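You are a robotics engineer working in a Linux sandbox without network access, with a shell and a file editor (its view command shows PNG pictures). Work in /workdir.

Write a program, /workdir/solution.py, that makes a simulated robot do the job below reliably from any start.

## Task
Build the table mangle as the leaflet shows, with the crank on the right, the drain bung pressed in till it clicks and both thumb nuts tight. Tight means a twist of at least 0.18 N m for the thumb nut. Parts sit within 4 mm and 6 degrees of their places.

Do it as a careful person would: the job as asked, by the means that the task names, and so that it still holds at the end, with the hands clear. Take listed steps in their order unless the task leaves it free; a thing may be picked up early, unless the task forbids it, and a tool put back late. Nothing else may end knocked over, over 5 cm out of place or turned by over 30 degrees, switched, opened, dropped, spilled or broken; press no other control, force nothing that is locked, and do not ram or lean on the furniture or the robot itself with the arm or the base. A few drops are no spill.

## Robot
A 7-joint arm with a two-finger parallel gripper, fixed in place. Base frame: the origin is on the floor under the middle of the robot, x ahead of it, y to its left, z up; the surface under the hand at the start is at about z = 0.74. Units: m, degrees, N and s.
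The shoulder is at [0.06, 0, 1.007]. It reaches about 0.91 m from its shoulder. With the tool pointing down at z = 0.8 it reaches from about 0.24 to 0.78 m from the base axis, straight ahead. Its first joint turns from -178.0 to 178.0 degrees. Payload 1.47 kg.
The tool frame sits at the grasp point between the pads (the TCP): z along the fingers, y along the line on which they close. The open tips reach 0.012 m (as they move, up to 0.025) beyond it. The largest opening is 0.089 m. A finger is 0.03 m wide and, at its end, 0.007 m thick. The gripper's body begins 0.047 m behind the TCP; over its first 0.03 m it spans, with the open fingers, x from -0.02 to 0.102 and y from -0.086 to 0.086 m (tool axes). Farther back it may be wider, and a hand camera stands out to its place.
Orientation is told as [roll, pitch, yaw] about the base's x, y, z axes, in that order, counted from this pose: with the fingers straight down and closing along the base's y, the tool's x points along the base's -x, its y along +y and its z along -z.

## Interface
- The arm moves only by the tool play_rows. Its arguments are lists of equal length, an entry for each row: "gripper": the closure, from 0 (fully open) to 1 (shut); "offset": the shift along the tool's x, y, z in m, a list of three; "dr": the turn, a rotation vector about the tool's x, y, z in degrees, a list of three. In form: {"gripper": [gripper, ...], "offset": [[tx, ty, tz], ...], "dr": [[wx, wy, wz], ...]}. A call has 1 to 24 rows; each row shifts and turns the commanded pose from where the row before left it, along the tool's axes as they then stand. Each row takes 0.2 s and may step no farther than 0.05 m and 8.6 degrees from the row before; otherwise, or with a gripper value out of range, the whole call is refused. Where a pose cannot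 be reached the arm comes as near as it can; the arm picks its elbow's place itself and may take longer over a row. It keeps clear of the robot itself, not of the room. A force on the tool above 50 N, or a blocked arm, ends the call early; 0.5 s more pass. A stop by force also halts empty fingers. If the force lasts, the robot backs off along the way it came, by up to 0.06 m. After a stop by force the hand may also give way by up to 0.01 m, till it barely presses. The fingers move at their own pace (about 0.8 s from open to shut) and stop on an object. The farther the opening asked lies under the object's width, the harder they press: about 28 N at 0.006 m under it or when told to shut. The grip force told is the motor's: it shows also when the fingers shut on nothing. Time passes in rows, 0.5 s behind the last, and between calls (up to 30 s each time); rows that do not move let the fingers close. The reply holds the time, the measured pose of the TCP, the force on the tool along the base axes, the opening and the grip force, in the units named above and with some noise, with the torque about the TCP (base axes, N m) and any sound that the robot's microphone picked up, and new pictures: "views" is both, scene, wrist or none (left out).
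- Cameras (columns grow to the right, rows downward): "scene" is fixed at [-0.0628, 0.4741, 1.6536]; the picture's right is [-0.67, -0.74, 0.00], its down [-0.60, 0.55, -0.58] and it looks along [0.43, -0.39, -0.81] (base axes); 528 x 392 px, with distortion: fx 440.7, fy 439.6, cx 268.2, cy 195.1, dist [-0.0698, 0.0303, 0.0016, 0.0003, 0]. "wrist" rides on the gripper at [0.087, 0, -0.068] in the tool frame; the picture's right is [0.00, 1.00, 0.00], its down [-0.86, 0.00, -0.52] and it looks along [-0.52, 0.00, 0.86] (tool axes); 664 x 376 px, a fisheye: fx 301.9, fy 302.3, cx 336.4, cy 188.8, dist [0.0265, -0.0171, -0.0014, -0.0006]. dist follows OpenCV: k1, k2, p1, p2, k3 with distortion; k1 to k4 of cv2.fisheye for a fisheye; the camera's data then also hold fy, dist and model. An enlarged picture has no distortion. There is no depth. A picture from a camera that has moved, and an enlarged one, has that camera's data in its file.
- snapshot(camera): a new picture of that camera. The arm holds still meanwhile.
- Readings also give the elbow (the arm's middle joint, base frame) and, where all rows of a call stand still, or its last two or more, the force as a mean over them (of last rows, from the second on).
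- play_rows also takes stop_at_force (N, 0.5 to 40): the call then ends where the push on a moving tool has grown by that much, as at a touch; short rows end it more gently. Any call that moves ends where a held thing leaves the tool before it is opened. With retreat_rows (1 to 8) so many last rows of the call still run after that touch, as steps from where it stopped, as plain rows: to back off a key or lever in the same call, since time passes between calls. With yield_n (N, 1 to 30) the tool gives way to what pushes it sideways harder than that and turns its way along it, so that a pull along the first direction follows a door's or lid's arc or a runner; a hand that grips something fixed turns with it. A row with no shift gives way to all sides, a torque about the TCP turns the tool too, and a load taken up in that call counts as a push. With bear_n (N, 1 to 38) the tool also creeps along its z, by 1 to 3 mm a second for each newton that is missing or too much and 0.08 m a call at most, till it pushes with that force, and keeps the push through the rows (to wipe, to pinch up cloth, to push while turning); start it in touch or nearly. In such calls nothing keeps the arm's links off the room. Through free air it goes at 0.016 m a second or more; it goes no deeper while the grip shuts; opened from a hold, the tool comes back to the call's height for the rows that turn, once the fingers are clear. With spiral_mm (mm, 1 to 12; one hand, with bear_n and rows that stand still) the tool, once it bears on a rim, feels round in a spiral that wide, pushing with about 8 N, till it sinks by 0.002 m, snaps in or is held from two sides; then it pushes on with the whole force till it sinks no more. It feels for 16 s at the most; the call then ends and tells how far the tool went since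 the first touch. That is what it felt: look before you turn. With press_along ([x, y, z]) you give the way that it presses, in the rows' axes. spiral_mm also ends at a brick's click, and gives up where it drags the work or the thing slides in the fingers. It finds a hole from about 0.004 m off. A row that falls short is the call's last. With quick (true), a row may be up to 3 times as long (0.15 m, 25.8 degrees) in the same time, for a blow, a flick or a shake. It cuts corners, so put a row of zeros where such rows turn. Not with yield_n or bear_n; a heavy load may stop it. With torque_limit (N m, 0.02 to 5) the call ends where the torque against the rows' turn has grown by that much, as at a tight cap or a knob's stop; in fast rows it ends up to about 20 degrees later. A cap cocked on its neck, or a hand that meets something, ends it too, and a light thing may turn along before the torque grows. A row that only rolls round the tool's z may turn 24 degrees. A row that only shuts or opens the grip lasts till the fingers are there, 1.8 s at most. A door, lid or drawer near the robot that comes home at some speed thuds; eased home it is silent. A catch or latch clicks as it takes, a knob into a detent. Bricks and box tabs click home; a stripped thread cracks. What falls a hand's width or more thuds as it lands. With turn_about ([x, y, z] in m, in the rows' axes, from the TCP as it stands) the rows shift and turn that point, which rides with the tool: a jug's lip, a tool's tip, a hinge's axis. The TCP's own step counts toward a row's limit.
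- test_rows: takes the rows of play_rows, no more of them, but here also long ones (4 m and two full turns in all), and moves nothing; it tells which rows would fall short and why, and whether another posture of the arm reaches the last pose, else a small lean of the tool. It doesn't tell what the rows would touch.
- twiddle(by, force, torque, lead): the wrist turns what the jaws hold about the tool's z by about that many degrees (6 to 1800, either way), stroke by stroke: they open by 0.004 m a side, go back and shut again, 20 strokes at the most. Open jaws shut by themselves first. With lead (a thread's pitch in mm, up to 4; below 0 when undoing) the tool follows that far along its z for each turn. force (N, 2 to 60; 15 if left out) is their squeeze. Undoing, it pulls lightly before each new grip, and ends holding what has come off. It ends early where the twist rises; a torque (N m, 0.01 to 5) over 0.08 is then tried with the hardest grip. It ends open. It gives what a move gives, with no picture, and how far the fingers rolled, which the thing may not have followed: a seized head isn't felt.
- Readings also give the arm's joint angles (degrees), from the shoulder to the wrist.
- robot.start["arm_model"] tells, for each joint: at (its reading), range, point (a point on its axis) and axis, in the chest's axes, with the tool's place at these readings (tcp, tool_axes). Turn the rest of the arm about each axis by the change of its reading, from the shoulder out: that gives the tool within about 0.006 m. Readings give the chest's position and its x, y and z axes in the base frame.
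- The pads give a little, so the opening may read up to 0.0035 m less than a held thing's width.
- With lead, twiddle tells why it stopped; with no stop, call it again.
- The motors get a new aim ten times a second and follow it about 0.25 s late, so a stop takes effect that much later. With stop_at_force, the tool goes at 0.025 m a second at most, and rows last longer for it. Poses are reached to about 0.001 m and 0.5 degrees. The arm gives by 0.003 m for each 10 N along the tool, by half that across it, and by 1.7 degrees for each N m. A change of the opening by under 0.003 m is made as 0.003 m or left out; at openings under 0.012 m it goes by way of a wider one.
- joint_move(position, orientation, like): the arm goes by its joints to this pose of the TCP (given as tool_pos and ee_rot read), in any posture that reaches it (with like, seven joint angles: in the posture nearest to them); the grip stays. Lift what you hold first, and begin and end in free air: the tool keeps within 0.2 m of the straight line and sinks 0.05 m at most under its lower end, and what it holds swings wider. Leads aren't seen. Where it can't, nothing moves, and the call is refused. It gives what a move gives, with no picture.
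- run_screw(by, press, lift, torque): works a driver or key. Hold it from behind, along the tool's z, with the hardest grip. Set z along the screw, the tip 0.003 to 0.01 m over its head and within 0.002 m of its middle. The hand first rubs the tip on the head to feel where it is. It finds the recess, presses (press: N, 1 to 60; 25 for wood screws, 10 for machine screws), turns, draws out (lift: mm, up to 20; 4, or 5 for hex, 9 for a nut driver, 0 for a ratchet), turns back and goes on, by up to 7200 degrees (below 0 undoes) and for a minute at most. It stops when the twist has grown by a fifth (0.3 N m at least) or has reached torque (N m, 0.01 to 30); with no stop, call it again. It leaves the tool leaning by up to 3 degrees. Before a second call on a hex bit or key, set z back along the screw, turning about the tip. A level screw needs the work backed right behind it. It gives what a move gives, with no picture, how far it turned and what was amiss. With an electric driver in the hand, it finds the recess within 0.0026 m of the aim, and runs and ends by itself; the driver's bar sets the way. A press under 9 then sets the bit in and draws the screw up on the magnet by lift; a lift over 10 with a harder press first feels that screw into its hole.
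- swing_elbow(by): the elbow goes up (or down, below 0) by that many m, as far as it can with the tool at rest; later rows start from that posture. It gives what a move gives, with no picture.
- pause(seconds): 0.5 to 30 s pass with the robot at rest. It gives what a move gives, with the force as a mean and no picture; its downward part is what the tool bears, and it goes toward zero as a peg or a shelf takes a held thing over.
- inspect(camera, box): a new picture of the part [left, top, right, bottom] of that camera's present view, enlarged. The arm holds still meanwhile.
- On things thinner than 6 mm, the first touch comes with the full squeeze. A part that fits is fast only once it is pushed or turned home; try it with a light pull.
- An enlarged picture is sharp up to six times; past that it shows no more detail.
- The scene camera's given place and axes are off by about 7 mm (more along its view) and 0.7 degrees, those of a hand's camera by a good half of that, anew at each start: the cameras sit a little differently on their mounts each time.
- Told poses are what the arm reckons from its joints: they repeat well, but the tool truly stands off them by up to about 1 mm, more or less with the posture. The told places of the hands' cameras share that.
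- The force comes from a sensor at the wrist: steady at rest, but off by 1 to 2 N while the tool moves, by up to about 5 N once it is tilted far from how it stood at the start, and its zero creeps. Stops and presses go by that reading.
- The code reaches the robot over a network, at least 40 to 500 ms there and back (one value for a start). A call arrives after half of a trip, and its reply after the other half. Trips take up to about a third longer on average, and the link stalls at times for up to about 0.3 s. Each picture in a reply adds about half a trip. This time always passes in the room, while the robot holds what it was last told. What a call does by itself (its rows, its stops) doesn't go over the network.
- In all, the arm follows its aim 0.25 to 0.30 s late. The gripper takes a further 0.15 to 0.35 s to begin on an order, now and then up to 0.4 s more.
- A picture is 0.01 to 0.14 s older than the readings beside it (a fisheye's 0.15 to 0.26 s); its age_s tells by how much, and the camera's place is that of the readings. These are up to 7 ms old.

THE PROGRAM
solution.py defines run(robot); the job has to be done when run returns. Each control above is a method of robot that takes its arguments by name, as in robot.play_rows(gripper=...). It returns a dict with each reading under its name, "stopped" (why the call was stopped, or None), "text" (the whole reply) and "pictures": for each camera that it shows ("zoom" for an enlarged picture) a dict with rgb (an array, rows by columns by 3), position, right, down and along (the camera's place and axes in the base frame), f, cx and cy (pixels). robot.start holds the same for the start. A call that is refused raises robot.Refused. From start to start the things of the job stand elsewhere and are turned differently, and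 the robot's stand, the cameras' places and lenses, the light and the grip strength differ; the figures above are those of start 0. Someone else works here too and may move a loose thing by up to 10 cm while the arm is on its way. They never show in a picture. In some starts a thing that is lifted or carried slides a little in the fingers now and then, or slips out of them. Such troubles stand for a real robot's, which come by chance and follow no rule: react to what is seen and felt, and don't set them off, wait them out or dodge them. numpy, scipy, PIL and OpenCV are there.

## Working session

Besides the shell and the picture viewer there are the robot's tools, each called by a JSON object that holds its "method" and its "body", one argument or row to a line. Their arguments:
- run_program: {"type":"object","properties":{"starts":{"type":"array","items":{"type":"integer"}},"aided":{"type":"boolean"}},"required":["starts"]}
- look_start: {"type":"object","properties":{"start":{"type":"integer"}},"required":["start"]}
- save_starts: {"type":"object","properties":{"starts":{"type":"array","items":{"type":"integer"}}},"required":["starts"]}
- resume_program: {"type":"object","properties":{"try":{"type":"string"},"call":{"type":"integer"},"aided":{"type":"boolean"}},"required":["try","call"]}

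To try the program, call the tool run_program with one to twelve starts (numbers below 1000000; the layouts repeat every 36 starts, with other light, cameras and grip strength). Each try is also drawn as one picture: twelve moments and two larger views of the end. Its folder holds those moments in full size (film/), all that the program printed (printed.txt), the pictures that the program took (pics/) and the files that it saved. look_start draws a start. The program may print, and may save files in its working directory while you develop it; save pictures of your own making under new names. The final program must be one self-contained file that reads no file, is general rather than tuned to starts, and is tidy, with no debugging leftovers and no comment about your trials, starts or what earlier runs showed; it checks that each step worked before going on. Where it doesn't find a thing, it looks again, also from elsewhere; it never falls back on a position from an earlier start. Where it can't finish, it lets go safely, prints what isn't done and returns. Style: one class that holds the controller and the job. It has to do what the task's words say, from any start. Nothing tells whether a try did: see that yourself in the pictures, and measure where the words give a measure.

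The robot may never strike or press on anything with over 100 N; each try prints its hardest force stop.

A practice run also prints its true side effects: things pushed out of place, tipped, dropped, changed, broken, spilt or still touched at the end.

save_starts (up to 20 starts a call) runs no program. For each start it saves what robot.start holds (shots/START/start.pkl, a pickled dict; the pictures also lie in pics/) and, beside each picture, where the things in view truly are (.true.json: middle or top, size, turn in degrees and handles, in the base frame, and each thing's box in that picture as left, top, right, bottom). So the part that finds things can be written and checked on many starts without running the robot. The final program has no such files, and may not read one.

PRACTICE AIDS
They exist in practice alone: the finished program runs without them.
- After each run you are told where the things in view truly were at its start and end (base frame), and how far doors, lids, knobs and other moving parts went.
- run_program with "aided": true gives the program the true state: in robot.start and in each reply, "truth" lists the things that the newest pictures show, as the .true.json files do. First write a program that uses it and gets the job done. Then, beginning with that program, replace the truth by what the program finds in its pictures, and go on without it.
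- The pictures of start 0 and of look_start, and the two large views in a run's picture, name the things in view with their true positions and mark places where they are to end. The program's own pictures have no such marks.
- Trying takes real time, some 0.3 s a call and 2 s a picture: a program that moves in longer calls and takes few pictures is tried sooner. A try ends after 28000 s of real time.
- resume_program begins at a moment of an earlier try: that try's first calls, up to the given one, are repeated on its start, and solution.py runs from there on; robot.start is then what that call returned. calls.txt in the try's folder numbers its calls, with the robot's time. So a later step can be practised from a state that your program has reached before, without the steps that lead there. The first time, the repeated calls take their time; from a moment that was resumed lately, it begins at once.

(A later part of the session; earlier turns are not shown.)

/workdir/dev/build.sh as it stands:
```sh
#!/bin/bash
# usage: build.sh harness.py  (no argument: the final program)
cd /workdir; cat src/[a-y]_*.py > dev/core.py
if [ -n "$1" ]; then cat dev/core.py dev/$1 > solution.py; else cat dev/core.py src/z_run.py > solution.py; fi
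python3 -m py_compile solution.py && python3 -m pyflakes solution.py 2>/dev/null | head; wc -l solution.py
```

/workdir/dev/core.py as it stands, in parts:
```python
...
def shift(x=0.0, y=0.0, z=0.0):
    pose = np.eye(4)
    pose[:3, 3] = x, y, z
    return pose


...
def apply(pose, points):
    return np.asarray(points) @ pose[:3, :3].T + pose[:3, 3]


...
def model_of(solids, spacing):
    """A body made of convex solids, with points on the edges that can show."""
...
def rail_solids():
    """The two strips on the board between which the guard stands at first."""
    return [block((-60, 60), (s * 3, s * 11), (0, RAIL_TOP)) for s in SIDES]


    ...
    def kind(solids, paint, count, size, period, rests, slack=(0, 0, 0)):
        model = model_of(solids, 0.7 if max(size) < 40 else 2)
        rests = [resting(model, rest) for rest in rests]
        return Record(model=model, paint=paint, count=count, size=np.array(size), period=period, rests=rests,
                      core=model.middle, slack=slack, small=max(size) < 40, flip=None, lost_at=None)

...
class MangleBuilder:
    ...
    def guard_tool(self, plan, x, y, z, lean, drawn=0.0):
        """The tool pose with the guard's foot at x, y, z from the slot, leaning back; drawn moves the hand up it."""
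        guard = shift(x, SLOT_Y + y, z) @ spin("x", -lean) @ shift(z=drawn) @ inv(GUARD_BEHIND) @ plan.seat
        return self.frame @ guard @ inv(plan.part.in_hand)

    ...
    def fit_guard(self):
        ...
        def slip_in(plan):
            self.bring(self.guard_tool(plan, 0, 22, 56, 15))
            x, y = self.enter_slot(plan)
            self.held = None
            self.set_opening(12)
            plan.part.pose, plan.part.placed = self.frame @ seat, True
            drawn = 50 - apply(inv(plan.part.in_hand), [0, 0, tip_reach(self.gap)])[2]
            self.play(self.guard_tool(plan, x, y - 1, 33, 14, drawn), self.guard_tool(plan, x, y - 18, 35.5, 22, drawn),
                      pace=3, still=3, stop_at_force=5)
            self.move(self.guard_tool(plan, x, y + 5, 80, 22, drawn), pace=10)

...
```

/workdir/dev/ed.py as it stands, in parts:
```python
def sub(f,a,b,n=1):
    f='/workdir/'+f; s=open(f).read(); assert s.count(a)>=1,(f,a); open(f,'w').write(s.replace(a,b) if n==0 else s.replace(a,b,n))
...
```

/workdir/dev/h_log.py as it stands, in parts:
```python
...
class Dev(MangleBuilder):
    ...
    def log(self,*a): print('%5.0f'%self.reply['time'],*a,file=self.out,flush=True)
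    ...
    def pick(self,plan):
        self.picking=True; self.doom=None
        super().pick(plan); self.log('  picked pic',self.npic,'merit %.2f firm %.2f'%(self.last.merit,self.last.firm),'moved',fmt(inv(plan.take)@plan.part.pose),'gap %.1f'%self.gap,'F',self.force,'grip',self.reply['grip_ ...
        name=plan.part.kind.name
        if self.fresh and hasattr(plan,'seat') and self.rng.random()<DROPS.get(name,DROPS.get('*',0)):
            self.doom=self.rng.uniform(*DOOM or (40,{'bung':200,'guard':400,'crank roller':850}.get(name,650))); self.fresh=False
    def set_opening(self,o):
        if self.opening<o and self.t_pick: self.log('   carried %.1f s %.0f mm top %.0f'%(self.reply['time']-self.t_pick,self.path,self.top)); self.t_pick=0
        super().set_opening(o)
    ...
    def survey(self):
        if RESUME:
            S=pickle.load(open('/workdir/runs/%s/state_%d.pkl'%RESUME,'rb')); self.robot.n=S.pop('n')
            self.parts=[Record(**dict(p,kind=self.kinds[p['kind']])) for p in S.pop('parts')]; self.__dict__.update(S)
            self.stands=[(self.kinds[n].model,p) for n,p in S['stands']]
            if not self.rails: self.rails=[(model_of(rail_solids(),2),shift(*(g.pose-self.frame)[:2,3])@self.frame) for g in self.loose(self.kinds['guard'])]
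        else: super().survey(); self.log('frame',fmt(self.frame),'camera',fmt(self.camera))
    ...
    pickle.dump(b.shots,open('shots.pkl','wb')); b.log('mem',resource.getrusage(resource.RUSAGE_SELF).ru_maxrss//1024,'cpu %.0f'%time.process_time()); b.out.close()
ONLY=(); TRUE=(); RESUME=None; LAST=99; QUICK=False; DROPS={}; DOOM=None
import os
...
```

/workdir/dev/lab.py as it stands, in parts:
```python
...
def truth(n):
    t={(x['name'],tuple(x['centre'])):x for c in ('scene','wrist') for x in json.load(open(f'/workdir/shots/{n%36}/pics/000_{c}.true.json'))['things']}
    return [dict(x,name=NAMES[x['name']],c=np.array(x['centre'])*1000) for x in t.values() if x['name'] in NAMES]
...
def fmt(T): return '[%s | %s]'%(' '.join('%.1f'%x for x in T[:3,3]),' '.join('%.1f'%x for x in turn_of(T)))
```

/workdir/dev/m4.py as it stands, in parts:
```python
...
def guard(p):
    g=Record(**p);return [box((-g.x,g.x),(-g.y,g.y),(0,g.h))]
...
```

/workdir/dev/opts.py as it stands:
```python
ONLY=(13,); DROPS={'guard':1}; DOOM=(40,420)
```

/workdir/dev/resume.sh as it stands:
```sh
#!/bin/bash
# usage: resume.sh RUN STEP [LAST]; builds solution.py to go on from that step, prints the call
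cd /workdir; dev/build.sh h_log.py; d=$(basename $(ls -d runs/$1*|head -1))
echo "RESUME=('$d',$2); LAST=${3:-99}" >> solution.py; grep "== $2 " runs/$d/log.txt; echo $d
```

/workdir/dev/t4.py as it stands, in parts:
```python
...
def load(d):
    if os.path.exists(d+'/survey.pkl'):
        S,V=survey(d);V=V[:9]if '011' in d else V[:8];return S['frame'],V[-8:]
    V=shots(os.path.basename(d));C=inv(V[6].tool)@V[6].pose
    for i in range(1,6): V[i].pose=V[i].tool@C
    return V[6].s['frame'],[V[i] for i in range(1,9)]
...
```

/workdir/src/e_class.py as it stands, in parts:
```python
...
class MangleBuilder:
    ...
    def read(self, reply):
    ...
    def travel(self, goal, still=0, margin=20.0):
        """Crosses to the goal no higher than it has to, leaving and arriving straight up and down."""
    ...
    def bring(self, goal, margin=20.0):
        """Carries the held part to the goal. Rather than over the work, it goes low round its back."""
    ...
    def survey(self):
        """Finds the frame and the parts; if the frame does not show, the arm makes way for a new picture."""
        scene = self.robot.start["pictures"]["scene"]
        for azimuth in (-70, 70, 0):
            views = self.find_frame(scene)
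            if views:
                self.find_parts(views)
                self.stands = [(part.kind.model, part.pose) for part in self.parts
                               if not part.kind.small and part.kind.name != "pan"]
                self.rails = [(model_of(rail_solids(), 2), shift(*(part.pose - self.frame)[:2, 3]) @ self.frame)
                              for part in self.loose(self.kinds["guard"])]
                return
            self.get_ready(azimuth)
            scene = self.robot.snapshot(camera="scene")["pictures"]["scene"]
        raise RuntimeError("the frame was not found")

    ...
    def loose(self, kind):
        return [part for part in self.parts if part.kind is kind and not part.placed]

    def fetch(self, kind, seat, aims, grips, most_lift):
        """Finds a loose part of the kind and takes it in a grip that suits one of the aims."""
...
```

```bash
cd /workdir && cat src/d_arm.py; cat dev/lab.py
```

```text
# ---------------------------------------------------------------- the arm's postures and ways

SHOULDER = np.array([60.0, 0.0, 1007.0])
UPPER_ARM, FOREARM = 297.7, 351.2
CAMERA_PLACE, CAMERA_AXIS = np.array([87.0, 0.0, -68.0]), np.array([-0.518, 0.0, 0.855])
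READY_PLACE, READY_JOINTS = (330, 0, 1060), (0, -32, 0, 130, 0, 82, 0)


def posture(tool):
    """The wrist's place (from the shoulder), bend and roll, and the forearm's way, with the elbow up."""
    along = tool[:3, 2]
    flange = tool[:3, 3] - 247 * along - SHOULDER
    forearm = unit(flange * [1, 1, 0] - 100 * UP)
    for _ in range(5):
        outward = unit(forearm - (forearm @ along) * along)
        wrist = flange - 76 * outward
        span = norm(wrist)
        fold = np.arccos(np.clip((span ** 2 + FOREARM ** 2 - UPPER_ARM ** 2) / (2 * span * FOREARM), -1, 1))
        pitch = np.arcsin(wrist[2] / span) - fold - np.radians(12.75)
        forearm = np.cos(pitch) * unit(wrist * [1, 1, 0]) + np.sin(pitch) * UP
    return wrist, angle_between(forearm, along), angle_between(outward, tool[:3, 0]), forearm


def swivel(wrist, direction):
    """How far a direction points to the side of the upright plane through the shoulder and the wrist."""
    return np.degrees(np.arcsin(unit(direction) @ unit(np.cross(wrist, UP))))


def forearm_poses(tool):
    """The forearm with the elbow up, and with it swung out behind a hand that leans sideways."""
    wrist, _, _, forearm = posture(tool)
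    return [shift(*SHOULDER + wrist) @ twist(angle * unit(wrist)) @ twist(swing(UP, forearm))
            for angle in (0, 1.2 * swivel(wrist, -tool[:3, 2]))]


def strain(tool):
    """0 for a tool pose that the arm takes with ease, 1 at the edge of what it can take."""
    wrist, bend, roll, _ = posture(tool)
    span, out = norm(wrist), wrist @ unit(tool[:3, 3] * [1, 1, 0])
    return max(0, (span - 590) / 52, (200 - span) / 55, (170 - out) / 90,
               (roll - 100) / 60, (35 - bend) / 22, (bend - 135) / 30)


def effort(tool):
    """The cost of working at a tool pose; the fingers had best close on a level line, and lean little sideways."""
    return (10 * max(strain(tool), strain(shift(z=40) @ tool)) ** 4 + 6 * abs(tool[2, 1])
            + (swivel(tool[:3, 3], tool[:3, 2]) / 45) ** 2)


def way_out(tool):
    """The direction in which the fingers come off a part: as near to upward as their pads allow."""
    return unit(UP - tool[2, 1] * tool[:3, 1])


def within_reach(tool):
    """The tool pose, drawn toward the robot as far as the arm's length needs."""
    while norm(posture(tool)[0]) > 642 and norm(tool[:2, 3]) > 400:
        tool = shift(*-4 * unit(tool[:3, 3] * [1, 1, 0])) @ tool
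    return tool


def hand_at(heading, lean=0.0):
    """Fingers down, the camera toward the heading; a positive lean lowers the camera."""
    return spin("z", heading) @ spin("y", lean) @ FINGERS_DOWN


def blend(start, goal, count):
    """Poses from start to goal that turn the hand the way round that the wrist allows."""
    leans = [swing(-UP, pose[:3, 2]) for pose in (start, goal)]
    headings = [bearing_of((twist(-lean) @ pose)[:3, 0]) for lean, pose in zip(leans, (start, goal))]
    azimuths = [bearing_of(pose[:3, 3]) for pose in (start, goal)]
    headings = [azimuth + wrap(heading - azimuth) for heading, azimuth in zip(headings, azimuths)]
    ends = np.array([[*pose[:3, 3], *lean, heading] for pose, lean, heading in zip((start, goal), leans, headings)])
    return [shift(*row[:3]) @ twist(row[3:6]) @ hand_at(row[6]) for row in np.linspace(*ends, count)]


def grip_of(at, heading, lean, width, play, cost=0.0, excess=2.5):
    """A way to hold a part: the middle of the finger tips at a point, opening by play a side.

    Once they have shut, the opening may exceed the width by the excess.
    """
    pose = shift(*at) @ hand_at(heading, lean) @ shift(z=-tip_reach(width))
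    return Record(pose=pose, width=width, play=play, cost=cost + abs(lean) / 5, excess=excess)


def hover_over(kind, pose, grip, height):
    """The tool pose on the way to a grip at which the finger tips are that high over the part."""
    tool = pose @ grip.pose
    up = way_out(tool)
    depth = extent(kind.model, pose, up)[1] - extent(fingers_model(round(grip.width)), tool, up)[0]
    return shift(*(depth + height) * up) @ tool


def twins(kind, pose):
    """The poses that a part's symmetry makes equal to this one."""
    return [pose @ spin("z", turn) for turn in range(0, 360, kind.period or 15)]


def levelled(kind, pose):
    """The pose turned the least way that lets the part rest on the board."""
    upward = max([*pose[:3, :3].T, *-pose[:3, :3].T], key=lambda axis: axis[2])
    if "roller" in kind.name:
        upward = unit(UP - pose[2, 0] * pose[:3, 0])
    return twist(swing(upward, UP)) @ pose


def above_board(grip, pose):
    """Whether the hand stays off the board while it opens round a part that rests there."""
    models = (hand_model(), fingers_model(round(grip.width)), fingers_model(round(min(grip.width + 16, FULL_OPENING))))
    return lowest_point([(model, pose) for model in models]) > 1.2


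def is_firm(kind, grip):
    """Whether the pads meet a part where it is as wide as the grip expects."""
    x, y, z = apply(inv(grip.pose), kind.model.skin).T
    between = y[(abs(x) < 14) & (z < tip_reach(grip.width) - 2)]
    return len(between) > 0 and np.ptp(between) > grip.width - 1.5


def small_grips(kind, pose):
    """Grips on a small part at a level pose; the steeply leaning ones tip it over toward upright."""
    middle, axis = apply(pose, kind.model.middle), pose[:3, 2]
    if abs(axis[2]) < 0.7:
        headings = bearing_of(axis) + np.arange(0, 360, 180 if kind.name == "spring" else 90)
    else:
        headings = bearing_of(pose[:3, 0]) + np.arange(0, 360, 90 if kind.period else 30)
    leans = [(lean, 0) for lean in (0, 8, -8, 16, -16, 28, -28, 42, -42)]
    leans += [(35, -90), (-55, 90), (25, -75), (-50, 75), (-25, 75), (50, -75)] * (kind.name != "bung")
    for heading, (lean, turn) in product(headings, leans):
        hand = hand_at(heading, lean)
        tipped = twist(-turn * hand[:3, 1])
        rest = resting(kind.model, tipped @ pose)
        width = np.ptp(extent(kind.model, pose, hand[:3, 1]))
        if turn and rest[2, 2] < axis[2] + 0.5:
            continue
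        aside = unit(tipped[2, :3] * [1, 1, 0]) if turn else hand[:3, 0]
        for back, up in product((0, 2, 4, 6) if turn else (0, 6, -6, 11, -11), (-4, -1, 1, 3, 5)):
            cost = (abs(back) + up) / 3 + 4 * abs(axis @ hand[:3, 1]) + 3 * (up > 3) + abs(lean + turn) / 5 * bool(turn)
            grip = grip_of(middle + up * UP + back * aside, heading, lean, width, 3, cost)
            grip.pose, grip.rest, grip.tips = inv(pose) @ grip.pose, rest, bool(turn)
            if is_firm(kind, grip):
                yield grip


def large_grips(kind, pose):
    """Grips on a large part at a level pose, at those of its holds whose width lies about level."""
    rest = resting(kind.model, pose)
    for (point, across, width), end, lean in product(kind.holds, SIDES, range(-60, 61, 15)):
        way = pose[:3, :3] @ across if any(across) else np.cross(pose[:3, 0], UP)
        slants = product([0], (8, 3, -2)) if any(across) else product((0, 15, -15, 28, -28), (10, 3))
        for roll, depth in slants if abs(way[2]) < 0.5 else ():
            grip = grip_of(apply(pose, point), bearing_of(end * way) + 90, lean, width,
                           min(2 if roll else 4, (FULL_OPENING - width) / 2), norm(point - kind.core) / 10 - depth / 3)
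            grip.pose = spin("x", roll) @ inv(pose) @ grip.pose @ shift(z=depth)
            grip.rest, grip.tips = rest, False
            yield grip


def moving_grips(kind, pose):
    """Grips for setting a part down elsewhere, each with the rest it then has; those that tip it come first."""
    grips = (small_grips if kind.small else large_grips)(kind, levelled(kind, pose))
    return sorted((grip for grip in grips if above_board(grip, grip.rest @ grip.pose)),
                  key=lambda grip: (not grip.tips, grip.cost))


def onward_grips(kind, rest, grips):
    """Some ways to take on a part that was let go at a rest: by the given grips if they suit it, else by tipping it."""
    level = resting(kind.model, levelled(kind, rest))
    turned = [Record(pose=twin @ grip.pose, width=grip.width) for grip in grips for twin in twins(kind, np.eye(4))]
    for choices, count in ((turned, 2), ((grip for grip in moving_grips(kind, level) if grip.tips), 4)):
        suited = [Record(pose=inv(rest) @ level @ grip.pose, width=grip.width) for grip in choices
                  if abs((level @ grip.pose)[2, 1]) < 0.1 and above_board(grip, level @ grip.pose)]
        if suited:
            return suited[:count]
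    return []
import sys,time,pickle,json,glob,os
exec(''.join(open(f).read() for f in sorted(glob.glob('/workdir/src/[a-y]_*.py'))))
cv2.setNumThreads(1)
def pic(p):
    d=json.load(open(p+'.json'));d['rgb']=cv2.imread(p+'.png')[...,::-1].copy();v=view_of(d);v.told=v.pose;v.rgb=d['rgb'];return v
def survey(d):
    S=pickle.load(open(d+'/survey.pkl','rb'));V=[pic(f[:-4]) for f in sorted(glob.glob(d+'/pics/*zoom.png'))]
    if len(V)>len(S['views']): del V[11]
    for v,s in zip(V,S['views']):
        v.pose=v.told@S['mount'];v.tool=s['tool'];v.gap=s.get('gap',88.8);v.fingers=[(fingers_model(round(max(v.gap,0))),v.tool)]
    return S,V
def draw(v,items,blockers=(),im=None,col=(0,255,0),gamma=1):
    if im is None: im=(255*(v.rgb[...,::-1]/255)**gamma).astype(np.uint8).copy()
    for m,T in items:
        P,_,_=outline(v,m,T,blockers,3000)
        for u in project(v,P): cv2.circle(im,tuple(int(round(a*16)) for a in u),10,col,-1,cv2.LINE_AA,4)
    return im
def sheet(ims,cols=3,size=None,path='/tmp/a.png',flip=False):
    if size: ims=[cv2.resize(i,(size,size),interpolation=cv2.INTER_AREA) for i in ims]
    if flip: ims=[i[::-1,::-1] for i in ims]
    while len(ims)%cols: ims.append(np.zeros_like(ims[0]))
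    cv2.imwrite(path,np.vstack([np.hstack(ims[i:i+cols]) for i in range(0,len(ims),cols)]))
NAMES={'drip pan':'pan','crank roller':'crank roller','plain roller':'plain roller','bronze bearing':'bearing','pressure block':'block','pressure spring':'spring','top bar':'bar','splash guard':'guard','thumb nut':'nut','drain bung':'bung'}
def truth(n):
    t={(x['name'],tuple(x['centre'])):x for c in ('scene','wrist') for x in json.load(open(f'/workdir/shots/{n%36}/pics/000_{c}.true.json'))['things']}
    return [dict(x,name=NAMES[x['name']],c=np.array(x['centre'])*1000) for x in t.values() if x['name'] in NAMES]
def runs(): return [(int(d.split('start')[1]),d) for d in sorted(glob.glob('/workdir/runs/01[01]_*'))]
def shots(d):
    d=glob.glob('/workdir/runs/%03d_*'%d)[0] if isinstance(d,int) else glob.glob('/workdir/runs/'+d)[0]
    S=pickle.load(open(d+'/shots.pkl','rb'));F=sorted(glob.glob(d+'/pics/*zoom.png'),key=lambda f:int(os.path.basename(f).split('_')[0]));F=F[len(F)-len(S):];V={}
    class Lazy(dict):
        def __missing__(self,n):
            s,f=next((s,f) for s,f in zip(S,F) if s['n']==n)
            v=pic(f[:-4]);v.pose=s['pose'];v.s=s;v.n=n;v.tool=s['tool'];v.fingers=[(fingers_model(round(max(s['gap'],0))),v.tool)];self[n]=v;return v
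    V=Lazy();V.S=S
    return V
_K={}
def K():
    if not _K: _K.update(kit()); _K['frame']=model_of(frame_solids(),2)
    return _K
def over(v,gamma=0.8,lines=True):
    s=v.s;k=K();items=[(k['frame'],s['frame'])]+[(k[n].model,p) for n,p,_ in s['parts']]
    held=[(k[s['held'][0]].model,s['tool']@s['held'][1])] if s['held'] else []
    im=draw(v,[],gamma=gamma)
    if lines:
        for i,it in enumerate(items+held): im=draw(v,[it],[o for j,o in enumerate(items+held) if j!=i],im,(0,255,0) if i<len(items) else (0,255,255))
    cv2.putText(im,str(s['n']),(5,22),0,0.8,(255,0,255),2);return im
def builder(v,without=None,near=None):
    """a builder with the world as it was at shot v; drops the loose part of that kind nearest to near (frame coords)"""
    class R: start=pickle.load(open('/workdir/shots/0/start.pkl','rb'))
    b=MangleBuilder(R);b.frame=v.s['frame']
    b.parts=[Record(kind=b.kinds[n],pose=p,placed=pl,fallen=False,views=[]) for n,p,pl in v.s['parts']]
    if without:
        b.parts=[p for p in b.parts if not(p.kind.name==without and not p.placed and norm((inv(b.frame)@p.pose)[:2,3]-near[:2])<60)]
    return b
def fmt(T): return '[%s | %s]'%(' '.join('%.1f'%x for x in T[:3,3]),' '.join('%.1f'%x for x in turn_of(T)))
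```

```bash
cd /workdir && cat > /tmp/g1.py <<'E'
exec(open('/workdir/dev/lab.py').read())
for d in sorted(glob.glob('/workdir/runs/04[2-5]_*')):
    f=d+'/state_0.pkl' if os.path.exists(d+'/state_0.pkl') else d+'/state_13.pkl'
    if not os.path.exists(f): continue
    S=pickle.load(open(f,'rb')); F=S['frame']
    n=int(d.split('start')[1])
    g=[p for p in S['parts'] if p['kind']=='guard']
    t=[x for x in truth(n) if x['name']=='guard']
    if not g: print(d,'no guard'); continue
    P=inv(F)@g[0]['pose']
    print(d[-12:],fmt(P),'core',apply(P,[0,0,30]).round(1),'top',apply(P,[0,0,60]).round(1),'true',t and apply(inv(F),t[0]['c']).round(1))
E
python3 /tmp/g1.py; grep -h "SLIP" runs/0[34]*/log.txt | grep -v FORCED | head -0; for f in runs/0{2,3,4}*/log.txt; do awk -v f=$f '/FORCED/{forced=NR} /SLIP/{ if (!forced || NR-forced>4) print f, $0}' $f; done | cut -c1-150 | tail -50
```

```text
/044_start69 [270.5 164.3 1.3 | 8.5 0.2 -0.0] core [270.6 159.9  31. ] top [270.7 155.4  60.6] true [268.8 155.5  29.9]
/044_start70 [270.3 155.2 -0.1 | 0.2 0.6 -0.0] core [270.6 155.1  29.9] top [270.9 155.   59.9] true [271.6 153.3  30. ]
/044_start71 [271.4 162.3 0.2 | 6.2 0.6 0.3] core [271.8 159.   30.1] top [272.1 155.8  59.9] true [269.  155.9  30. ]
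/044_start72 [269.0 162.4 0.8 | 6.8 0.5 0.1] core [269.2 158.9  30.6] top [269.5 155.3  60.4] true [269.1 155.3  30. ]
/044_start73 [271.1 161.3 0.7 | 5.9 0.4 0.2] core [271.3 158.2  30.6] top [271.5 155.2  60.4] true [270.1 154.5  30. ]
/044_start74 [270.0 161.2 0.3 | 5.8 0.7 0.1] core [270.3 158.2  30.2] top [270.7 155.1  60. ] true [269.8 155.   30. ]
/044_start75 [269.1 161.5 -0.2 | 5.5 0.4 0.2] core [269.4 158.6  29.7] top [269.6 155.8  59.5] true [270.1 155.6  30. ]
/044_start76 [269.1 160.9 0.0 | 5.3 0.6 0.1] core [269.4 158.1  29.9] top [269.7 155.3  59.8] true [268.4 156.1  30. ]
/045_start61 [270.4 155.0 -0.1 | -0.5 -0.3 -0.0] core [270.2 155.3  29.9] top [270.1 155.5  59.9] true [270.3 155.5  30. ]
/045_start66 [270.6 155.2 -0.8 | 0.1 0.5 0.1] core [270.8 155.2  29.2] top [271.  155.1  59.2] true [270.1 155.2  30. ]
/045_start69 [271.1 164.1 1.5 | 8.5 -0.2 -0.0] core [271.  159.7  31.2] top [270.9 155.3  60.9] true [268.8 155.6  29.9]
/045_start70 [270.2 157.0 0.4 | 2.3 0.4 0.1] core [270.4 155.8  30.4] top [270.7 154.6  60.4] true [272.2 152.6  29.9]
/045_start72 [270.1 161.4 1.1 | 5.9 0.4 0.1] core [270.4 158.3  31. ] top [270.6 155.3  60.8] true [269.6 154.6  30. ]
/045_start74 [269.0 161.4 0.0 | 5.7 0.7 0.2] core [269.4 158.4  29.9] top [269.8 155.5  59.7] true [269.8 154.8  30. ]
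/045_start75 [269.5 161.3 0.3 | 5.4 0.4 0.1] core [269.8 158.5  30.2] top [270.  155.7  60. ] true [270.5 155.3  30. ]
/045_start76 [269.1 161.1 -0.8 | 5.4 0.7 0.1] core [269.5 158.2  29.1] top [269.9 155.4  59. ] true [268.4 156.2  30.1]
runs/022_start2/log.txt    72   SLIP pan after 2.0 s, 36 mm [-290.4 -79.3 35.0 | 0.1 0.1 0.2] call 34
runs/022_start2/log.txt   247   SLIP bearing after 3.2 s, 244 mm [133.6 43.7 225.5 | 0.3 0.1 -4.2] call 128
runs/029_start23/log.txt   438   SLIP block after 4.3 s, 311 mm [-50.4 106.3 74.5 | 0.1 -0.5 17.9] call 223
runs/029_start23/log.txt   746   SLIP bar after 2.8 s, 125 mm [-187.6 120.6 75.1 | 0.3 -0.6 180.0] call 372
runs/029_start23/log.txt   870   SLIP nut after 5.0 s, 448 mm [-114.8 111.6 95.0 | -0.2 -0.1 74.9] call 435
runs/031_start24/log.txt   307   SLIP bung after 3.2 s, 68 mm [-34.1 84.4 56.7 | 4.5 -5.3 33.4] call 136
runs/032_start26/log.txt   296   SLIP pan after 1.3 s, 30 mm [-293.9 -77.7 29.8 | 0.5 -0.2 -0.1] call 163
runs/032_start26/log.txt   527   SLIP pan after 43.2 s, 930 mm [0.3 -0.9 56.4 | 0.0 0.2 -0.1] call 289
runs/033_start35/log.txt   268   SLIP bearing after 1.6 s, 31 mm [179.6 15.0 31.8 | -0.0 0.2 0.1] call 113
runs/033_start35/log.txt   890   SLIP nut after 10.2 s, 581 mm [-145.4 108.5 162.5 | -0.2 -0.2 0.1] call 369
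runs/033_start37/log.txt   675   SLIP spring after 3.6 s, 274 mm [127.4 19.4 224.3 | 0.2 -0.6 76.6] call 333
runs/033_start38/log.txt   560   SLIP plain roller after 8.7 s, 539 mm [0.2 56.0 237.4 | 0.4 -0.0 179.9] call 256
runs/033_start45/log.txt   257   SLIP bearing after 5.9 s, 273 mm [53.7 110.8 55.0 | 0.3 -0.1 0.1] call 127
runs/033_start45/log.txt   330   SLIP bearing after 1.3 s, 30 mm [113.1 109.4 31.3 | 0.1 0.0 0.0] call 156
runs/033_start45/log.txt   486   SLIP crank roller after 1.7 s, 31 mm [225.1 -103.1 59.9 | -24.3 0.0 0.1] call 226
runs/033_start45/log.txt   564   SLIP crank roller after 3.0 s, 217 mm [241.8 -16.2 222.0 | -22.7 0.3 -0.0] call 258
runs/033_start45/log.txt  1081   SLIP bar after 3.5 s, 137 mm [-85.0 121.7 119.3 | -2.6 -0.0 -179.9] call 496
runs/033_start45/log.txt  1601   SLIP guard after 4.5 s, 303 mm [0.3 94.8 57.3 | -15.2 -0.3 -0.1] call 601
runs/034_start40/log.txt   232   SLIP bung after 5.1 s, 317 mm [-49.3 118.6 153.2 | -123.6 8.1 123.4] call 105
runs/034_start40/log.txt   851   SLIP block after 7.7 s, 483 mm [-51.3 110.8 61.3 | -0.0 -0.0 0.1] call 367
runs/034_start47/log.txt    84   SLIP pan after 1.2 s, 29 mm [-290.3 -80.1 29.0 | 0.2 0.2 0.1] call 34
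runs/040_start57/log.txt  1231   SLIP guard after 1230.7 s, 2206 mm [3.5 55.4 47.6 | 1.2 -24.7 -172.5] call 426
runs/041_start59/log.txt   358   SLIP crank roller after 1.7 s, 30 mm [225.8 -104.7 57.8 | -19.0 -0.0 -0.2] call 160
runs/041_start62/log.txt   456   SLIP bearing after 3.5 s, 222 mm [72.6 -48.6 207.9 | -0.3 0.1 32.5] call 195
runs/041_start63/log.txt   842   SLIP spring after 2.9 s, 125 mm [287.9 -17.5 77.2 | 0.4 -0.0 63.4] call 381
runs/041_start63/log.txt  1391   SLIP bar after 1.4 s, 30 mm [-275.7 119.4 39.2 | 0.1 -0.3 180.0] call 589
runs/041_start63/log.txt  1466   SLIP bar after 1.9 s, 35 mm [-275.3 119.9 44.3 | -0.2 -0.0 -180.0] call 623
runs/044_start69/log.txt   240   SLIP pan after 3.3 s, 104 mm [-0.5 53.8 55.2 | 0.5 -0.4 0.1] call 97
runs/044_start70/log.txt   380   SLIP bearing after 3.9 s, 274 mm [120.5 3.6 230.7 | 0.3 0.1 6.1] call 190
runs/044_start72/log.txt   415   SLIP plain roller after 2.2 s, 35 mm [-269.7 40.5 62.2 | 0.1 0.2 -179.9] call 196
runs/044_start72/log.txt   489   SLIP plain roller after 3.4 s, 116 mm [-260.2 121.2 83.2 | -0.1 0.4 -0.2] call 231
runs/044_start74/log.txt   934   SLIP spring after 2.7 s, 123 mm [112.5 97.4 114.6 | 0.1 0.1 114.4] call 428
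runs/044_start74/log.txt  1434   SLIP nut after 6.0 s, 397 mm [-22.1 112.1 147.7 | -0.0 0.1 15.0] call 659
runs/044_start74/log.txt  1780   SLIP nut after 1.3 s, 28 mm [-79.2 17.2 228.4 | -44.3 174.2 0.1] call 745
runs/044_start74/log.txt  1958   SLIP nut after 1.3 s, 30 mm [-91.9 125.7 31.2 | -0.4 -0.0 -170.5] call 821
runs/044_start75/log.txt   821   SLIP nut after 5.2 s, 455 mm [-77.6 113.3 75.3 | 0.2 -0.2 89.0] call 415
runs/044_start75/log.txt  1098   SLIP nut after 0.9 s, 23 mm [-20.0 155.4 39.9 | -10.4 -179.6 0.2] call 474
runs/044_start75/log.txt  1173   SLIP nut after 1.0 s, 30 mm [-19.6 159.6 47.0 | -2.3 179.8 -0.4] call 506
runs/045_start61/log.txt  1038   SLIP guard after 1038.4 s, 21910 mm [269.4 179.4 29.3 | -0.3 -126.8 127.5] call 408
runs/045_start61/log.txt  1480   SLIP guard after 1479.9 s, 29941 mm [269.9 180.1 16.2 | 0.1 127.4 -127.0] call 610
runs/045_start61/log.txt  1708   SLIP guard after 1707.7 s, 33460 mm [270.5 180.4 45.6 | -0.8 -123.6 130.8] call 714
runs/045_start61/log.txt  1985   SLIP guard after 1985.0 s, 37898 mm [271.0 181.2 44.7 | 0.7 123.2 -131.0] call 842
runs/045_start61/log.txt  2408   SLIP guard after 2408.3 s, 44435 mm [271.3 179.5 43.7 | -0.1 -122.0 132.0] call 1036
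runs/045_start61/log.txt  3682   SLIP guard after 3682.1 s, 63424 mm [272.1 180.9 43.1 | 0.4 120.2 -134.0] call 1633
runs/045_start70/log.txt   307   SLIP guard after 306.8 s, 5908 mm [269.6 180.0 40.8 | 0.0 -127.2 127.2] call 148
runs/045_start70/log.txt  1933   SLIP guard after 1932.7 s, 34759 mm [269.9 182.6 46.3 | 0.0 126.1 -128.3] call 1012
runs/045_start70/log.txt  2663   SLIP guard after 2663.4 s, 47673 mm [270.2 181.2 46.9 | -0.1 -126.6 127.5] call 1389
runs/045_start70/log.txt  2813   SLIP guard after 2812.6 s, 51290 mm [297.9 158.6 177.5 | -60.2 -81.5 81.5] call 1464
runs/045_start70/log.txt  2925   SLIP guard after 2925.1 s, 53974 mm [260.0 123.1 147.9 | -88.9 14.9 -14.6] call 1521
runs/045_start72/log.txt   239   SLIP guard after 239.1 s, 2281 mm [270.4 106.6 23.3 | 0.0 0.3 -0.0] call 134
```

```bash
cd /workdir && cat dev/ed.py && cat > /tmp/e.py <<'E'
exec(open('/workdir/dev/ed.py').read())
sub(E,'''                self.rails = [(model_of(rail_solids(), 2), shift(*(part.pose - self.frame)[:2, 3]) @ self.frame)
                              for part in self.loose(self.kinds["guard"])]
''','''                edges = [apply(guard.pose, [0, 0, 60]) for guard in self.loose(self.kinds["guard"])]
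                self.rails = [(model_of(rail_solids(), 2), shift(*edge[:2] - self.frame[:2, 3]) @ self.frame)
                              for edge in edges]
''')
sub(F,'''            self.bring(self.guard_tool(plan, 0, 22, 56, 15))
''','''            for x in ((inv(self.frame) @ self.tool @ plan.part.in_hand)[0, 3], 0):
                self.travel(self.guard_tool(plan, x, 26, 56, 15), margin=12)
''')
sub(H,'''        name=plan.part.kind.name
        if self.fresh''','''        name=plan.part.kind.name
        if REPEAT: return
        if self.fresh''')
sub(H,'''    def set_opening(self,o):''','''    def fetch(self,*a):
        plan=super().fetch(*a)
        if REPEAT: self.doom=REPEAT.pop(0); self.path=0; self.log('  DOOM',self.doom)
        return plan
    def set_opening(self,o):''')
sub(H,'''            if not self.rails: self.rails=[(model_of(rail_solids(),2),shift(*(g.pose-self.frame)[:2,3])@self.frame) for g in self.loose(self.kinds['guard'])]''',
'''            if self.loose(self.kinds['guard']): self.rails=[(model_of(rail_solids(),2),shift(*apply(g.pose,[0,0,60])[:2]-self.frame[:2,3])@self.frame) for g in self.loose(self.kinds['guard'])]''')
sub(H,'DROPS={}; DOOM=None','DROPS={}; DOOM=None; REPEAT=[]')
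E
python3 /tmp/e.py; echo "REPEAT=[200,330,120,None]; TRIES=25" > dev/opts.py; dev/resume.sh 044_start72 13
```

```text
def sub(f,a,b,n=1):
    f='/workdir/'+f; s=open(f).read(); assert s.count(a)>=1,(f,a); open(f,'w').write(s.replace(a,b) if n==0 else s.replace(a,b,n))
def cut(f,a,b,new):
    """replace from the start of a up to the start of b"""
    f='/workdir/'+f; s=open(f).read(); i=s.index(a); j=s.index(b,i+1) if b else len(s); open(f,'w').write(s[:i]+new+s[j:])
A,B,C,D,E,F,H='src/a_geometry.py','src/b_models.py','src/c_vision.py','src/d_arm.py','src/e_class.py','src/f_job.py','dev/h_log.py'
2195 solution.py
 1551 == 13 fit_guard () call 599 real 2978
044_start72
```

{"method": "resume_program", "body": {
  "try": "044_start72",
  "call": 599
}}

```text
start 72: the program ran to its end; ended at 2691 s after 538 calls; force stops 0; side effects: none; picture: runs/046_start72/film.png
truly, at the start (base frame, m): drip pan middle [0.33, 0.32, 0.759], turned -90.0 degrees; crank roller middle [0.319, -0.222, 0.771], turned 0.0 degrees; plain roller middle [0.45, 0.3, 0.776], turned -7.0 degrees; bronze bearing middle [0.425, -0.15, 0.762], turned -90.0 degrees; pressure block middle [0.522, -0.268, 0.765], turned 176.0 degrees; pressure spring middle [0.516, -0.139, 0.76], turned 144.0 degrees; bronze bearing middle [0.435, -0.227, 0.762], turned 41.0 degrees; pressure block middle [0.397, -0.294, 0.765], turned 174.0 degrees; pressure spring middle [0.385, -0.229, 0.76], turned 107.0 degrees; top bar middle [0.53, 0.305, 0.763], turned -90.0 degrees; splash guard middle [0.565, -0.24, 0.779], turned -90.0 degrees; thumb nut middle [0.514, -0.201, 0.757], turned 12.0 degrees; thumb nut middle [0.495, -0.33, 0.757], turned -90.0 degrees; drain bung middle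 [0.3, 0.092, 0.757], turned 50.0 degrees; mangle frame middle [0.414, 0.03, 0.846], turned -90.0 degrees; mangle board middle [0.43, 0.03, 0.751], turned -90.0 degrees
truly, at the end (base frame, m): drip pan middle [0.41, 0.029, 0.773], turned -90.0 degrees; crank roller middle [0.408, 0.004, 0.803], turned 180.0 degrees; plain roller middle [0.411, 0.03, 0.862], turned -180.0 degrees; bronze bearing middle [0.41, -0.075, 0.812], turned -90.0 degrees; pressure block middle [0.411, -0.075, 0.889], turned -90.0 degrees; pressure spring middle [0.412, -0.075, 0.907], turned -168.0 degrees; bronze bearing middle [0.41, 0.135, 0.812], turned 90.0 degrees; pressure block middle [0.411, 0.135, 0.889], turned -90.0 degrees; top bar middle [0.411, 0.029, 0.926], turned -90.0 degrees; splash guard middle [0.468, 0.031, 0.793], turned -90.0 degrees; thumb nut middle [0.39, 0.135, 0.94], turned -9.0 degrees; thumb nut middle [0.431, -0.075, 0.94], turned -167.0 degrees; drain bung middle [0.382, -0.026, 0.776], turned 41.0 degrees; mangle frame middle [0.415, 0.03, 0.846], turned -90.0 degrees; mangle board middle [0.43, 0.03, 0.751], turned -90.0 degrees; mangle leaflet middle [0.675, 0.03, 0.883], turned -90.0 degrees
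The mangle is built.
```

```bash
cd /workdir && grep -v "match\|   frame\|elbow" runs/046_start72/log.txt | cut -c1-190 | head -150
```

```text
 1552 /workdir/runs/046_start72
 1552 == 13 fit_guard () call 599 real 0
 1556   plan cost 4.1 lift 0.0 take [269.7 162.4 1.3 | 6.8 0.5 0.1] grip [0.0 0.0 59.7 | 180.0 0.0 0.0] 0.2s
 1568    sink 30.0 left 0.0 F [ 0.9 -0.8 -0.3] 
 1572   picked pic 2 merit 1.09 firm 0.96 moved [-0.3 -0.6 -0.9 | -0.4 -0.0 -0.0] gap 4.7 F [ 0.9 -0.8 -1.1] grip 26.5
 1572   DOOM 200
 1578   FORCED
 1580   SLIP guard after 9.5 s, 239 mm [89.4 84.1 56.8 | -15.4 0.1 0.1] call 616
 1580   FORGET guard [89.4 84.1 56.8 | -15.4 0.1 0.1] pic 2 merit 1.09 firm 0.96
 1580 SAY Trouble: the guard slipped out of the fingers. pic 2 call 616
 1592   seat guard pic 3 merit 0.08 sup 0.34 n 255 off 4.6 [1.4 62.5 12.5 | 0.5 0.0 0.9]
 1610   stock () {'fallen': True} ['guard[138.2 115.7 0.5 | 71.6 -11.3 -16.6]'] missing [] 2.6s
 1626   FORGET guard [138.2 115.7 0.5 | 71.6 -11.3 -16.6] pic 10 merit 1.46 firm 0.85
 1632   plan None 0.0s
 1632   plan None 0.0s
 1632   plan None 0.0s
 1632   plan None 0.1s
 1632   PUSH aside [137.8 116.1 2.5 | 70.7 -11.7 -16.5] ('tool', '[27.0 88.0 40.0 | 89.9 156.0 0.0]', array([39., 23.,  0.])) 8.8s
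 1632   FORGET guard [137.8 116.1 2.5 | 70.7 -11.7 -16.5] pic 11 merit 1.79 firm 0.98
 1650    sink 23.5 left 0.0 F [ 0.5 -0.6 -0.5] 
 1656 SAY Trouble: the guard had to be pushed. pic 11 call 644
 1667   seat guard pic 12 merit 0.11 sup 0.49 n 280 off 4.4 [1.5 61.8 12.9 | -0.4 0.0 0.1]
 1685   stock () {'fallen': True} ['guard[135.9 70.4 2.0 | 20.8 115.8 117.0]'] missing [] 2.4s
 1701   FORGET guard [135.9 70.4 2.0 | 20.8 115.8 117.0] pic 19 merit 1.62 firm 0.84
 1707   plan None 0.0s
 1707   plan None 0.0s
 1707   plan None 0.0s
 1707   plan cost 15.2 lift 0.0 take [136.0 70.4 2.5 | -89.0 15.8 -15.8] grip [33.6 -21.6 30.0 | -89.8 -7.9 7.9] 1.4s
 1718    sink 7.8 left 0.0 F [ 0.4 -0.9 -0.9] 
 1736    hold guard pic 21 0.81 257 [1.3 0.3 4.6] [0.  6.3 0. ]
 1744    settle [-0.8 -0.6  0.4] 9
 1747    sink 21.0 left 8.8 F [0.2 0.  0.3] [269.3 180.1 17.0 | -0.2 126.8 -127.5]
 1747    carried 175.7 s 4002 mm top 235
 1763   FORGET guard [269.6 179.2 15.7 | -0.1 -127.3 127.3] pic 24 merit 1.45 firm 0.82
 1769   plan None 0.0s
 1769   plan None 0.0s
 1769   plan cost 14.8 lift 0.0 take [270.2 179.7 16.3 | 58.2 0.2 -0.2] grip [0.0 0.0 61.7 | 180.0 0.0 0.0] 0.1s
 1777    sink 27.4 left 0.0 F [ 1.9 -4.  -1.1] 
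 1785    hold guard pic 26 0.66 294 [ 0.   1.1 -0.9] [-0.2  0.  -0.2]
 1788    SHORT [268.4 100.3 72.0 | 180.0 -0.7 0.7] [270.7 103.5 78.7 | -179.6 1.0 -0.0] [ 0.82 -2.32  8.31] [-25.9, 18.6, -2.3, 117.6, 1.3, 43.5, 61.7] strain 0.00
 1788 SAY Trouble: the arm fell short. pic 26 call 705
 1790    SHORT [269.3 101.2 85.9 | -179.8 0.4 -0.2] [267.2 99.3 79.4 | 179.9 -0.2 1.4] [ 0.66 -0.8  -0.85] [-25.1, 17.7, -2.6, 118.9, -0.1, 43.2, 62.6] strain 0.00
 1791    sink 28.9 left 28.4 F [ 0.6 -1.   0.4] [268.2 98.2 17.3 | -0.3 -0.5 0.2]
 1795   FORGET guard [268.2 98.2 17.3 | -0.3 -0.5 0.2] pic 26 merit 1.35 firm 0.76
 1807   seat guard pic 27 merit 0.10 sup 0.47 n 280 off 4.3 [-0.9 61.9 12.9 | -0.5 0.1 0.1]
 1824   stock () {'fallen': True} ['guard[267.3 93.2 2.1 | 0.1 -110.1 -142.2]'] missing [] 2.0s
 1840   FORGET guard [267.3 93.2 2.1 | 0.1 -110.1 -142.2] pic 34 merit 0.86 firm 0.62
 1845   plan None 0.0s
 1845   plan None 0.0s
 1845   plan None 0.0s
 1845   plan None 0.2s
 1845   PUSH aside [266.7 93.0 1.9 | -1.0 107.2 144.0] ('tool', '[266.5 170.2 39.3 | 0.1 -180.0 -0.0]', array([  0., -45.,   0.])) 0.3s
 1845   FORGET guard [266.7 93.0 1.9 | -1.0 107.2 144.0] pic 35 merit 1.53 firm 0.91
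 1857    sink 22.1 left 4.2 F [ 0.3 -0.4  0.4] 
 1863 SAY Trouble: the guard had to be pushed. pic 35 call 738
 1880   seat guard pic 36 merit 0.12 sup 0.50 n 280 off 4.3 [-1.3 61.9 13.0 | -0.2 0.1 -0.1]
 1896   stock () {'fallen': True} ['guard[267.4 143.3 -5.0 | 81.6 0.1 -0.8]'] missing [] 2.1s
 1912   FORGET guard [267.4 143.3 -5.0 | 81.6 0.1 -0.8] pic 43 merit 1.04 firm 0.72
 1917   plan None 0.0s
 1917   plan None 0.0s
 1917   plan None 0.0s
 1917   plan None 0.5s
 1917   PUSH aside [266.5 83.7 2.5 | 0.3 127.1 127.1] ('tool', '[176.7 163.1 26.5 | 46.6 -173.9 -0.0]', array([ 23., -39.,   0.])) 1.0s
 1917   FORGET guard [266.5 83.7 2.5 | 0.3 127.1 127.1] pic 44 merit 1.07 firm 0.66
 1930    sink 17.6 left 3.0 F [ 0.1 -0.6  0.2] 
 1936 SAY Trouble: the guard had to be pushed. pic 44 call 768
 1952   seat guard pic 45 merit 0.11 sup 0.47 n 282 off 4.5 [-1.9 61.8 12.8 | -0.4 0.0 -0.0]
 1968   stock () {'fallen': True} ['guard[275.0 126.5 1.5 | 88.7 7.7 7.2]'] missing [] 1.9s
 1984   FORGET guard [275.0 126.5 1.5 | 88.7 7.7 7.2] pic 52 merit 1.62 firm 0.98
 1989   plan None 0.0s
 1989   plan None 0.0s
 1989   plan None 0.0s
 1989   plan cost 9.4 lift 0.0 take [274.7 126.1 2.5 | -10.1 122.4 -122.4] grip [3.6 -21.6 30.0 | -89.8 -7.9 7.9] 0.6s
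 2000    sink 7.7 left 0.0 F [ 0.6 -0.9 -0.2] 
 2007    hold guard pic 54 0.98 255 [0.  0.3 0.7] [-0.  -0.1 -0.1]
 2011    sink 21.0 left 8.0 F [-0.2 -0.5  0.4] [270.0 178.9 15.9 | 0.2 127.1 -127.3]
 2027   FORGET guard [269.9 178.7 15.4 | -0.1 -127.2 127.2] pic 57 merit 1.54 firm 0.89
 2033   plan None 0.0s
 2033   plan cost 15.6 lift 0.0 take [270.5 178.9 15.2 | 56.6 0.3 -0.2] grip [0.0 0.0 61.7 | 180.0 0.0 0.0] 0.1s
 2043    sink 28.4 left 0.0 F [ 1.2 -4.  -1. ] 
 2051    hold guard pic 59 0.59 327 [ 0.1  0.8 -0. ] [-0.   0.  -0.4]
 2054    SHORT [269.0 100.2 70.9 | 180.0 -1.1 0.8] [270.7 101.5 77.2 | -179.7 0.5 0.2] [-1.37 -2.23  8.7 ] [-20.1, 18.8, -8.4, 117.8, 4.3, 43.5, 59.1] strain 0.00
 2054 SAY Trouble: the arm fell short. pic 59 call 824
 2056    SHORT [269.8 100.5 84.6 | -180.0 0.8 -0.0] [268.2 99.7 78.4 | 179.8 -1.2 0.8] [ 0.23 -0.89 -0.89] [-19.4, 18.3, -8.8, 118.2, 3.2, 43.7, 60.8] strain 0.00
 2057    sink 29.6 left 28.8 F [ 0.2 -0.9 -0.1] [268.8 98.9 17.0 | -0.2 -0.4 -0.4]
 2061   FORGET guard [268.8 98.9 17.0 | -0.2 -0.4 -0.4] pic 59 merit 1.65 firm 0.99
 2075   seat guard pic 60 merit 0.06 sup 0.36 n 287 off 3.9 [0.4 54.3 13.2 | 0.5 -0.5 0.0]
 2092   stock () {'fallen': True} ['guard[268.0 98.2 0.6 | 0.4 104.4 146.4]'] missing [] 2.0s
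 2108   FORGET guard [268.0 98.2 0.6 | 0.4 104.4 146.4] pic 67 merit 0.34 firm 0.25
 2114   plan None 0.0s
 2114   plan None 0.0s
 2114   plan None 0.0s
 2114   plan None 0.0s
 2114   PUSH aside [268.3 97.9 0.5 | -1.2 -105.8 -145.2] ('tool', '[268.5 174.8 39.0 | 180.0 0.0 0.0]', array([  0., -45.,   0.])) 0.3s
 2114   FORGET guard [268.3 97.9 0.5 | -1.2 -105.8 -145.2] pic 68 merit 1.66 firm 0.97
 2124    sink 23.1 left 0.0 F [ 0.2 -1.  -0.5] 
 2127 SAY Trouble: the guard had to be pushed. pic 68 call 857
 2141   seat guard pic 69 merit 0.07 sup 0.27 n 208 off 4.2 [1.2 61.8 12.6 | -0.3 -0.1 0.4]
 2157   stock () {'fallen': True} ['guard[268.1 97.7 0.6 | 1.0 104.9 146.2]'] missing [] 1.8s
 2173   FORGET guard [268.1 97.7 0.6 | 1.0 104.9 146.2] pic 76 merit 0.95 firm 0.56
 2179   plan None 0.0s
 2179   plan None 0.0s
 2179   plan None 0.0s
 2179   plan cost 16.0 lift 0.0 take [267.8 97.6 -0.3 | -71.8 -0.8 -0.8] grip [33.6 -21.6 30.0 | -89.8 -7.9 7.9] 0.2s
 2188    sink 8.4 left 0.0 F [-1.1 -1.2  3.1] 
 2200    hold guard pic 78 0.98 258 [-0.3  0.  -1.3] [-0.  -1.   0.6]
 2206    sink 21.0 left 6.9 F [-0.1 -0.4  0.2] [270.3 178.4 15.6 | 0.1 -127.5 127.0]
 2222   FORGET guard [270.0 178.5 15.3 | -0.2 -127.2 127.2] pic 81 merit 1.64 firm 0.97
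 2228   plan None 0.0s
 2228   plan cost 17.0 lift 0.0 take [270.3 177.6 15.1 | 0.6 -84.9 158.6] grip [0.0 0.0 61.7 | 180.0 0.0 0.0] 0.1s
 2239    sink 28.7 left 0.0 F [ 1.1 -3.8 -1. ] 
 2247    hold guard pic 83 0.82 149 [-0.8  0.9 18.8] [ 0.  -0.5 -0.3]
 2258    sink 21.0 left 9.0 F [-0.4 -0.7  0. ] [269.3 99.6 0.7 | 0.1 -0.3 179.8]
 2262    sink 20.0 left 0.0 F [-0.2 -0.8 -0.2] 
 2266   DOOM 330
 2273    hold guard pic 84 0.71 333 [ 0.   0.5 -0.3] [-0.  0.  0.]
 2278   FORCED
 2284    SHORT [-0.2 75.9 102.1 | -0.6 -178.4 20.8] [-2.1 67.5 105.2 | 0.6 -177.7 22.9] [-22.48   0.67  16.22] [-60.6, 25.9, 69.2, 121.2, -22.9, 66.4, -68.3] strain 0.00
 2284 SAY Trouble: the arm fell short. pic 84 call 937
 2288    SHORT [269.3 99.0 85.0 | -0.0 -179.4 0.0] [270.5 106.9 90.6 | 0.5 179.2 3.0] [0.16 4.13 8.73] [-83.9, 32.5, 61.5, 116.1, -37.1, 51.1, -92.0] strain 0.31
 2290    sink 40.2 left 38.3 F [ 0.  -0.5 -0.8] [272.3 110.8 27.5 | -2.3 -3.2 179.8]
 2294   FORGET guard [272.3 110.8 27.5 | -2.3 -3.2 179.8] pic 84 merit 1.63 firm 0.98
 2310   seat guard pic 85 merit 0.11 sup 0.48 n 281 off 5.0 [2.6 61.9 12.9 | -0.3 0.0 0.0]
 2326   stock () {'fallen': True} ['guard[269.9 106.0 -0.3 | -4.8 -0.3 0.3]'] missing [] 2.0s
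 2342   FORGET guard [269.9 106.0 -0.3 | -4.8 -0.3 0.3] pic 92 merit 0.39 firm 0.22
 2348   plan cost 5.2 lift 0.0 take [270.2 110.5 -1.2 | 0.3 -0.7 -179.9] grip [0.0 0.0 59.7 | 180.0 0.0 0.0] 0.3s
 2359    sink 28.9 left 0.0 F [ 0.2 -0.8 -0.2] 
 2363   picked pic 94 merit 0.76 firm 0.20 moved [1.7 -0.6 0.4 | -0.6 -0.4 0.1] gap 4.7 F [ 0.1 -0.5 -1. ] grip 25.9
 2363   DOOM 120
 2368   FORCED
 2371   SLIP guard after 9.0 s, 178 mm [119.8 84.3 55.5 | 0.3 -23.5 -178.3] call 979
 2371   FORGET guard [119.8 84.3 55.5 | 0.3 -23.5 -178.3] pic 94 merit 0.76 firm 0.20
 2371 SAY Trouble: the guard slipped out of the fingers. pic 94 call 979
 2385   seat guard pic 95 merit 0.07 sup 0.33 n 207 off 4.4 [1.0 62.0 12.3 | -0.2 -0.1 0.0]
 2402   stock () {'fallen': True} ['guard[179.7 106.6 -0.3 | 71.0 -7.0 -12.2]'] missing [] 2.2s
 2417   FORGET guard [179.7 106.6 -0.3 | 71.0 -7.0 -12.2] pic 102 merit 1.49 firm 0.87
 2423   plan None 0.0s
 2423   plan None 0.0s
 2423   plan None 0.0s
 2423   plan None 0.1s
 2423   PUSH aside [180.0 106.5 0.4 | 72.9 -8.1 -11.3] ('tool', '[173.6 27.7 30.7 | 127.3 127.3 0.0]', array([-0., 22.,  0.])) 0.7s
 2423   FORGET guard [180.0 106.5 0.4 | 72.9 -8.1 -11.3] pic 103 merit 1.83 firm 0.99
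 2433    sink 29.0 left 0.0 F [-0.1 -0.7 -0.3] 
 2437 SAY Trouble: the guard had to be pushed. pic 103 call 1008
 2449   seat guard pic 104 merit 0.10 sup 0.48 n 281 off 4.5 [-1.1 61.9 12.8 | -0.6 -0.0 0.0]
 2467   stock () {'fallen': True} ['guard[182.4 125.9 1.2 | 88.7 -9.4 -9.4]'] missing [] 2.1s
 2482   FORGET guard [182.4 125.9 1.2 | 88.7 -9.4 -9.4] pic 111 merit 1.63 firm 0.96
 2488   plan None 0.0s
 2488   plan None 0.0s
 2488   plan None 0.0s
```

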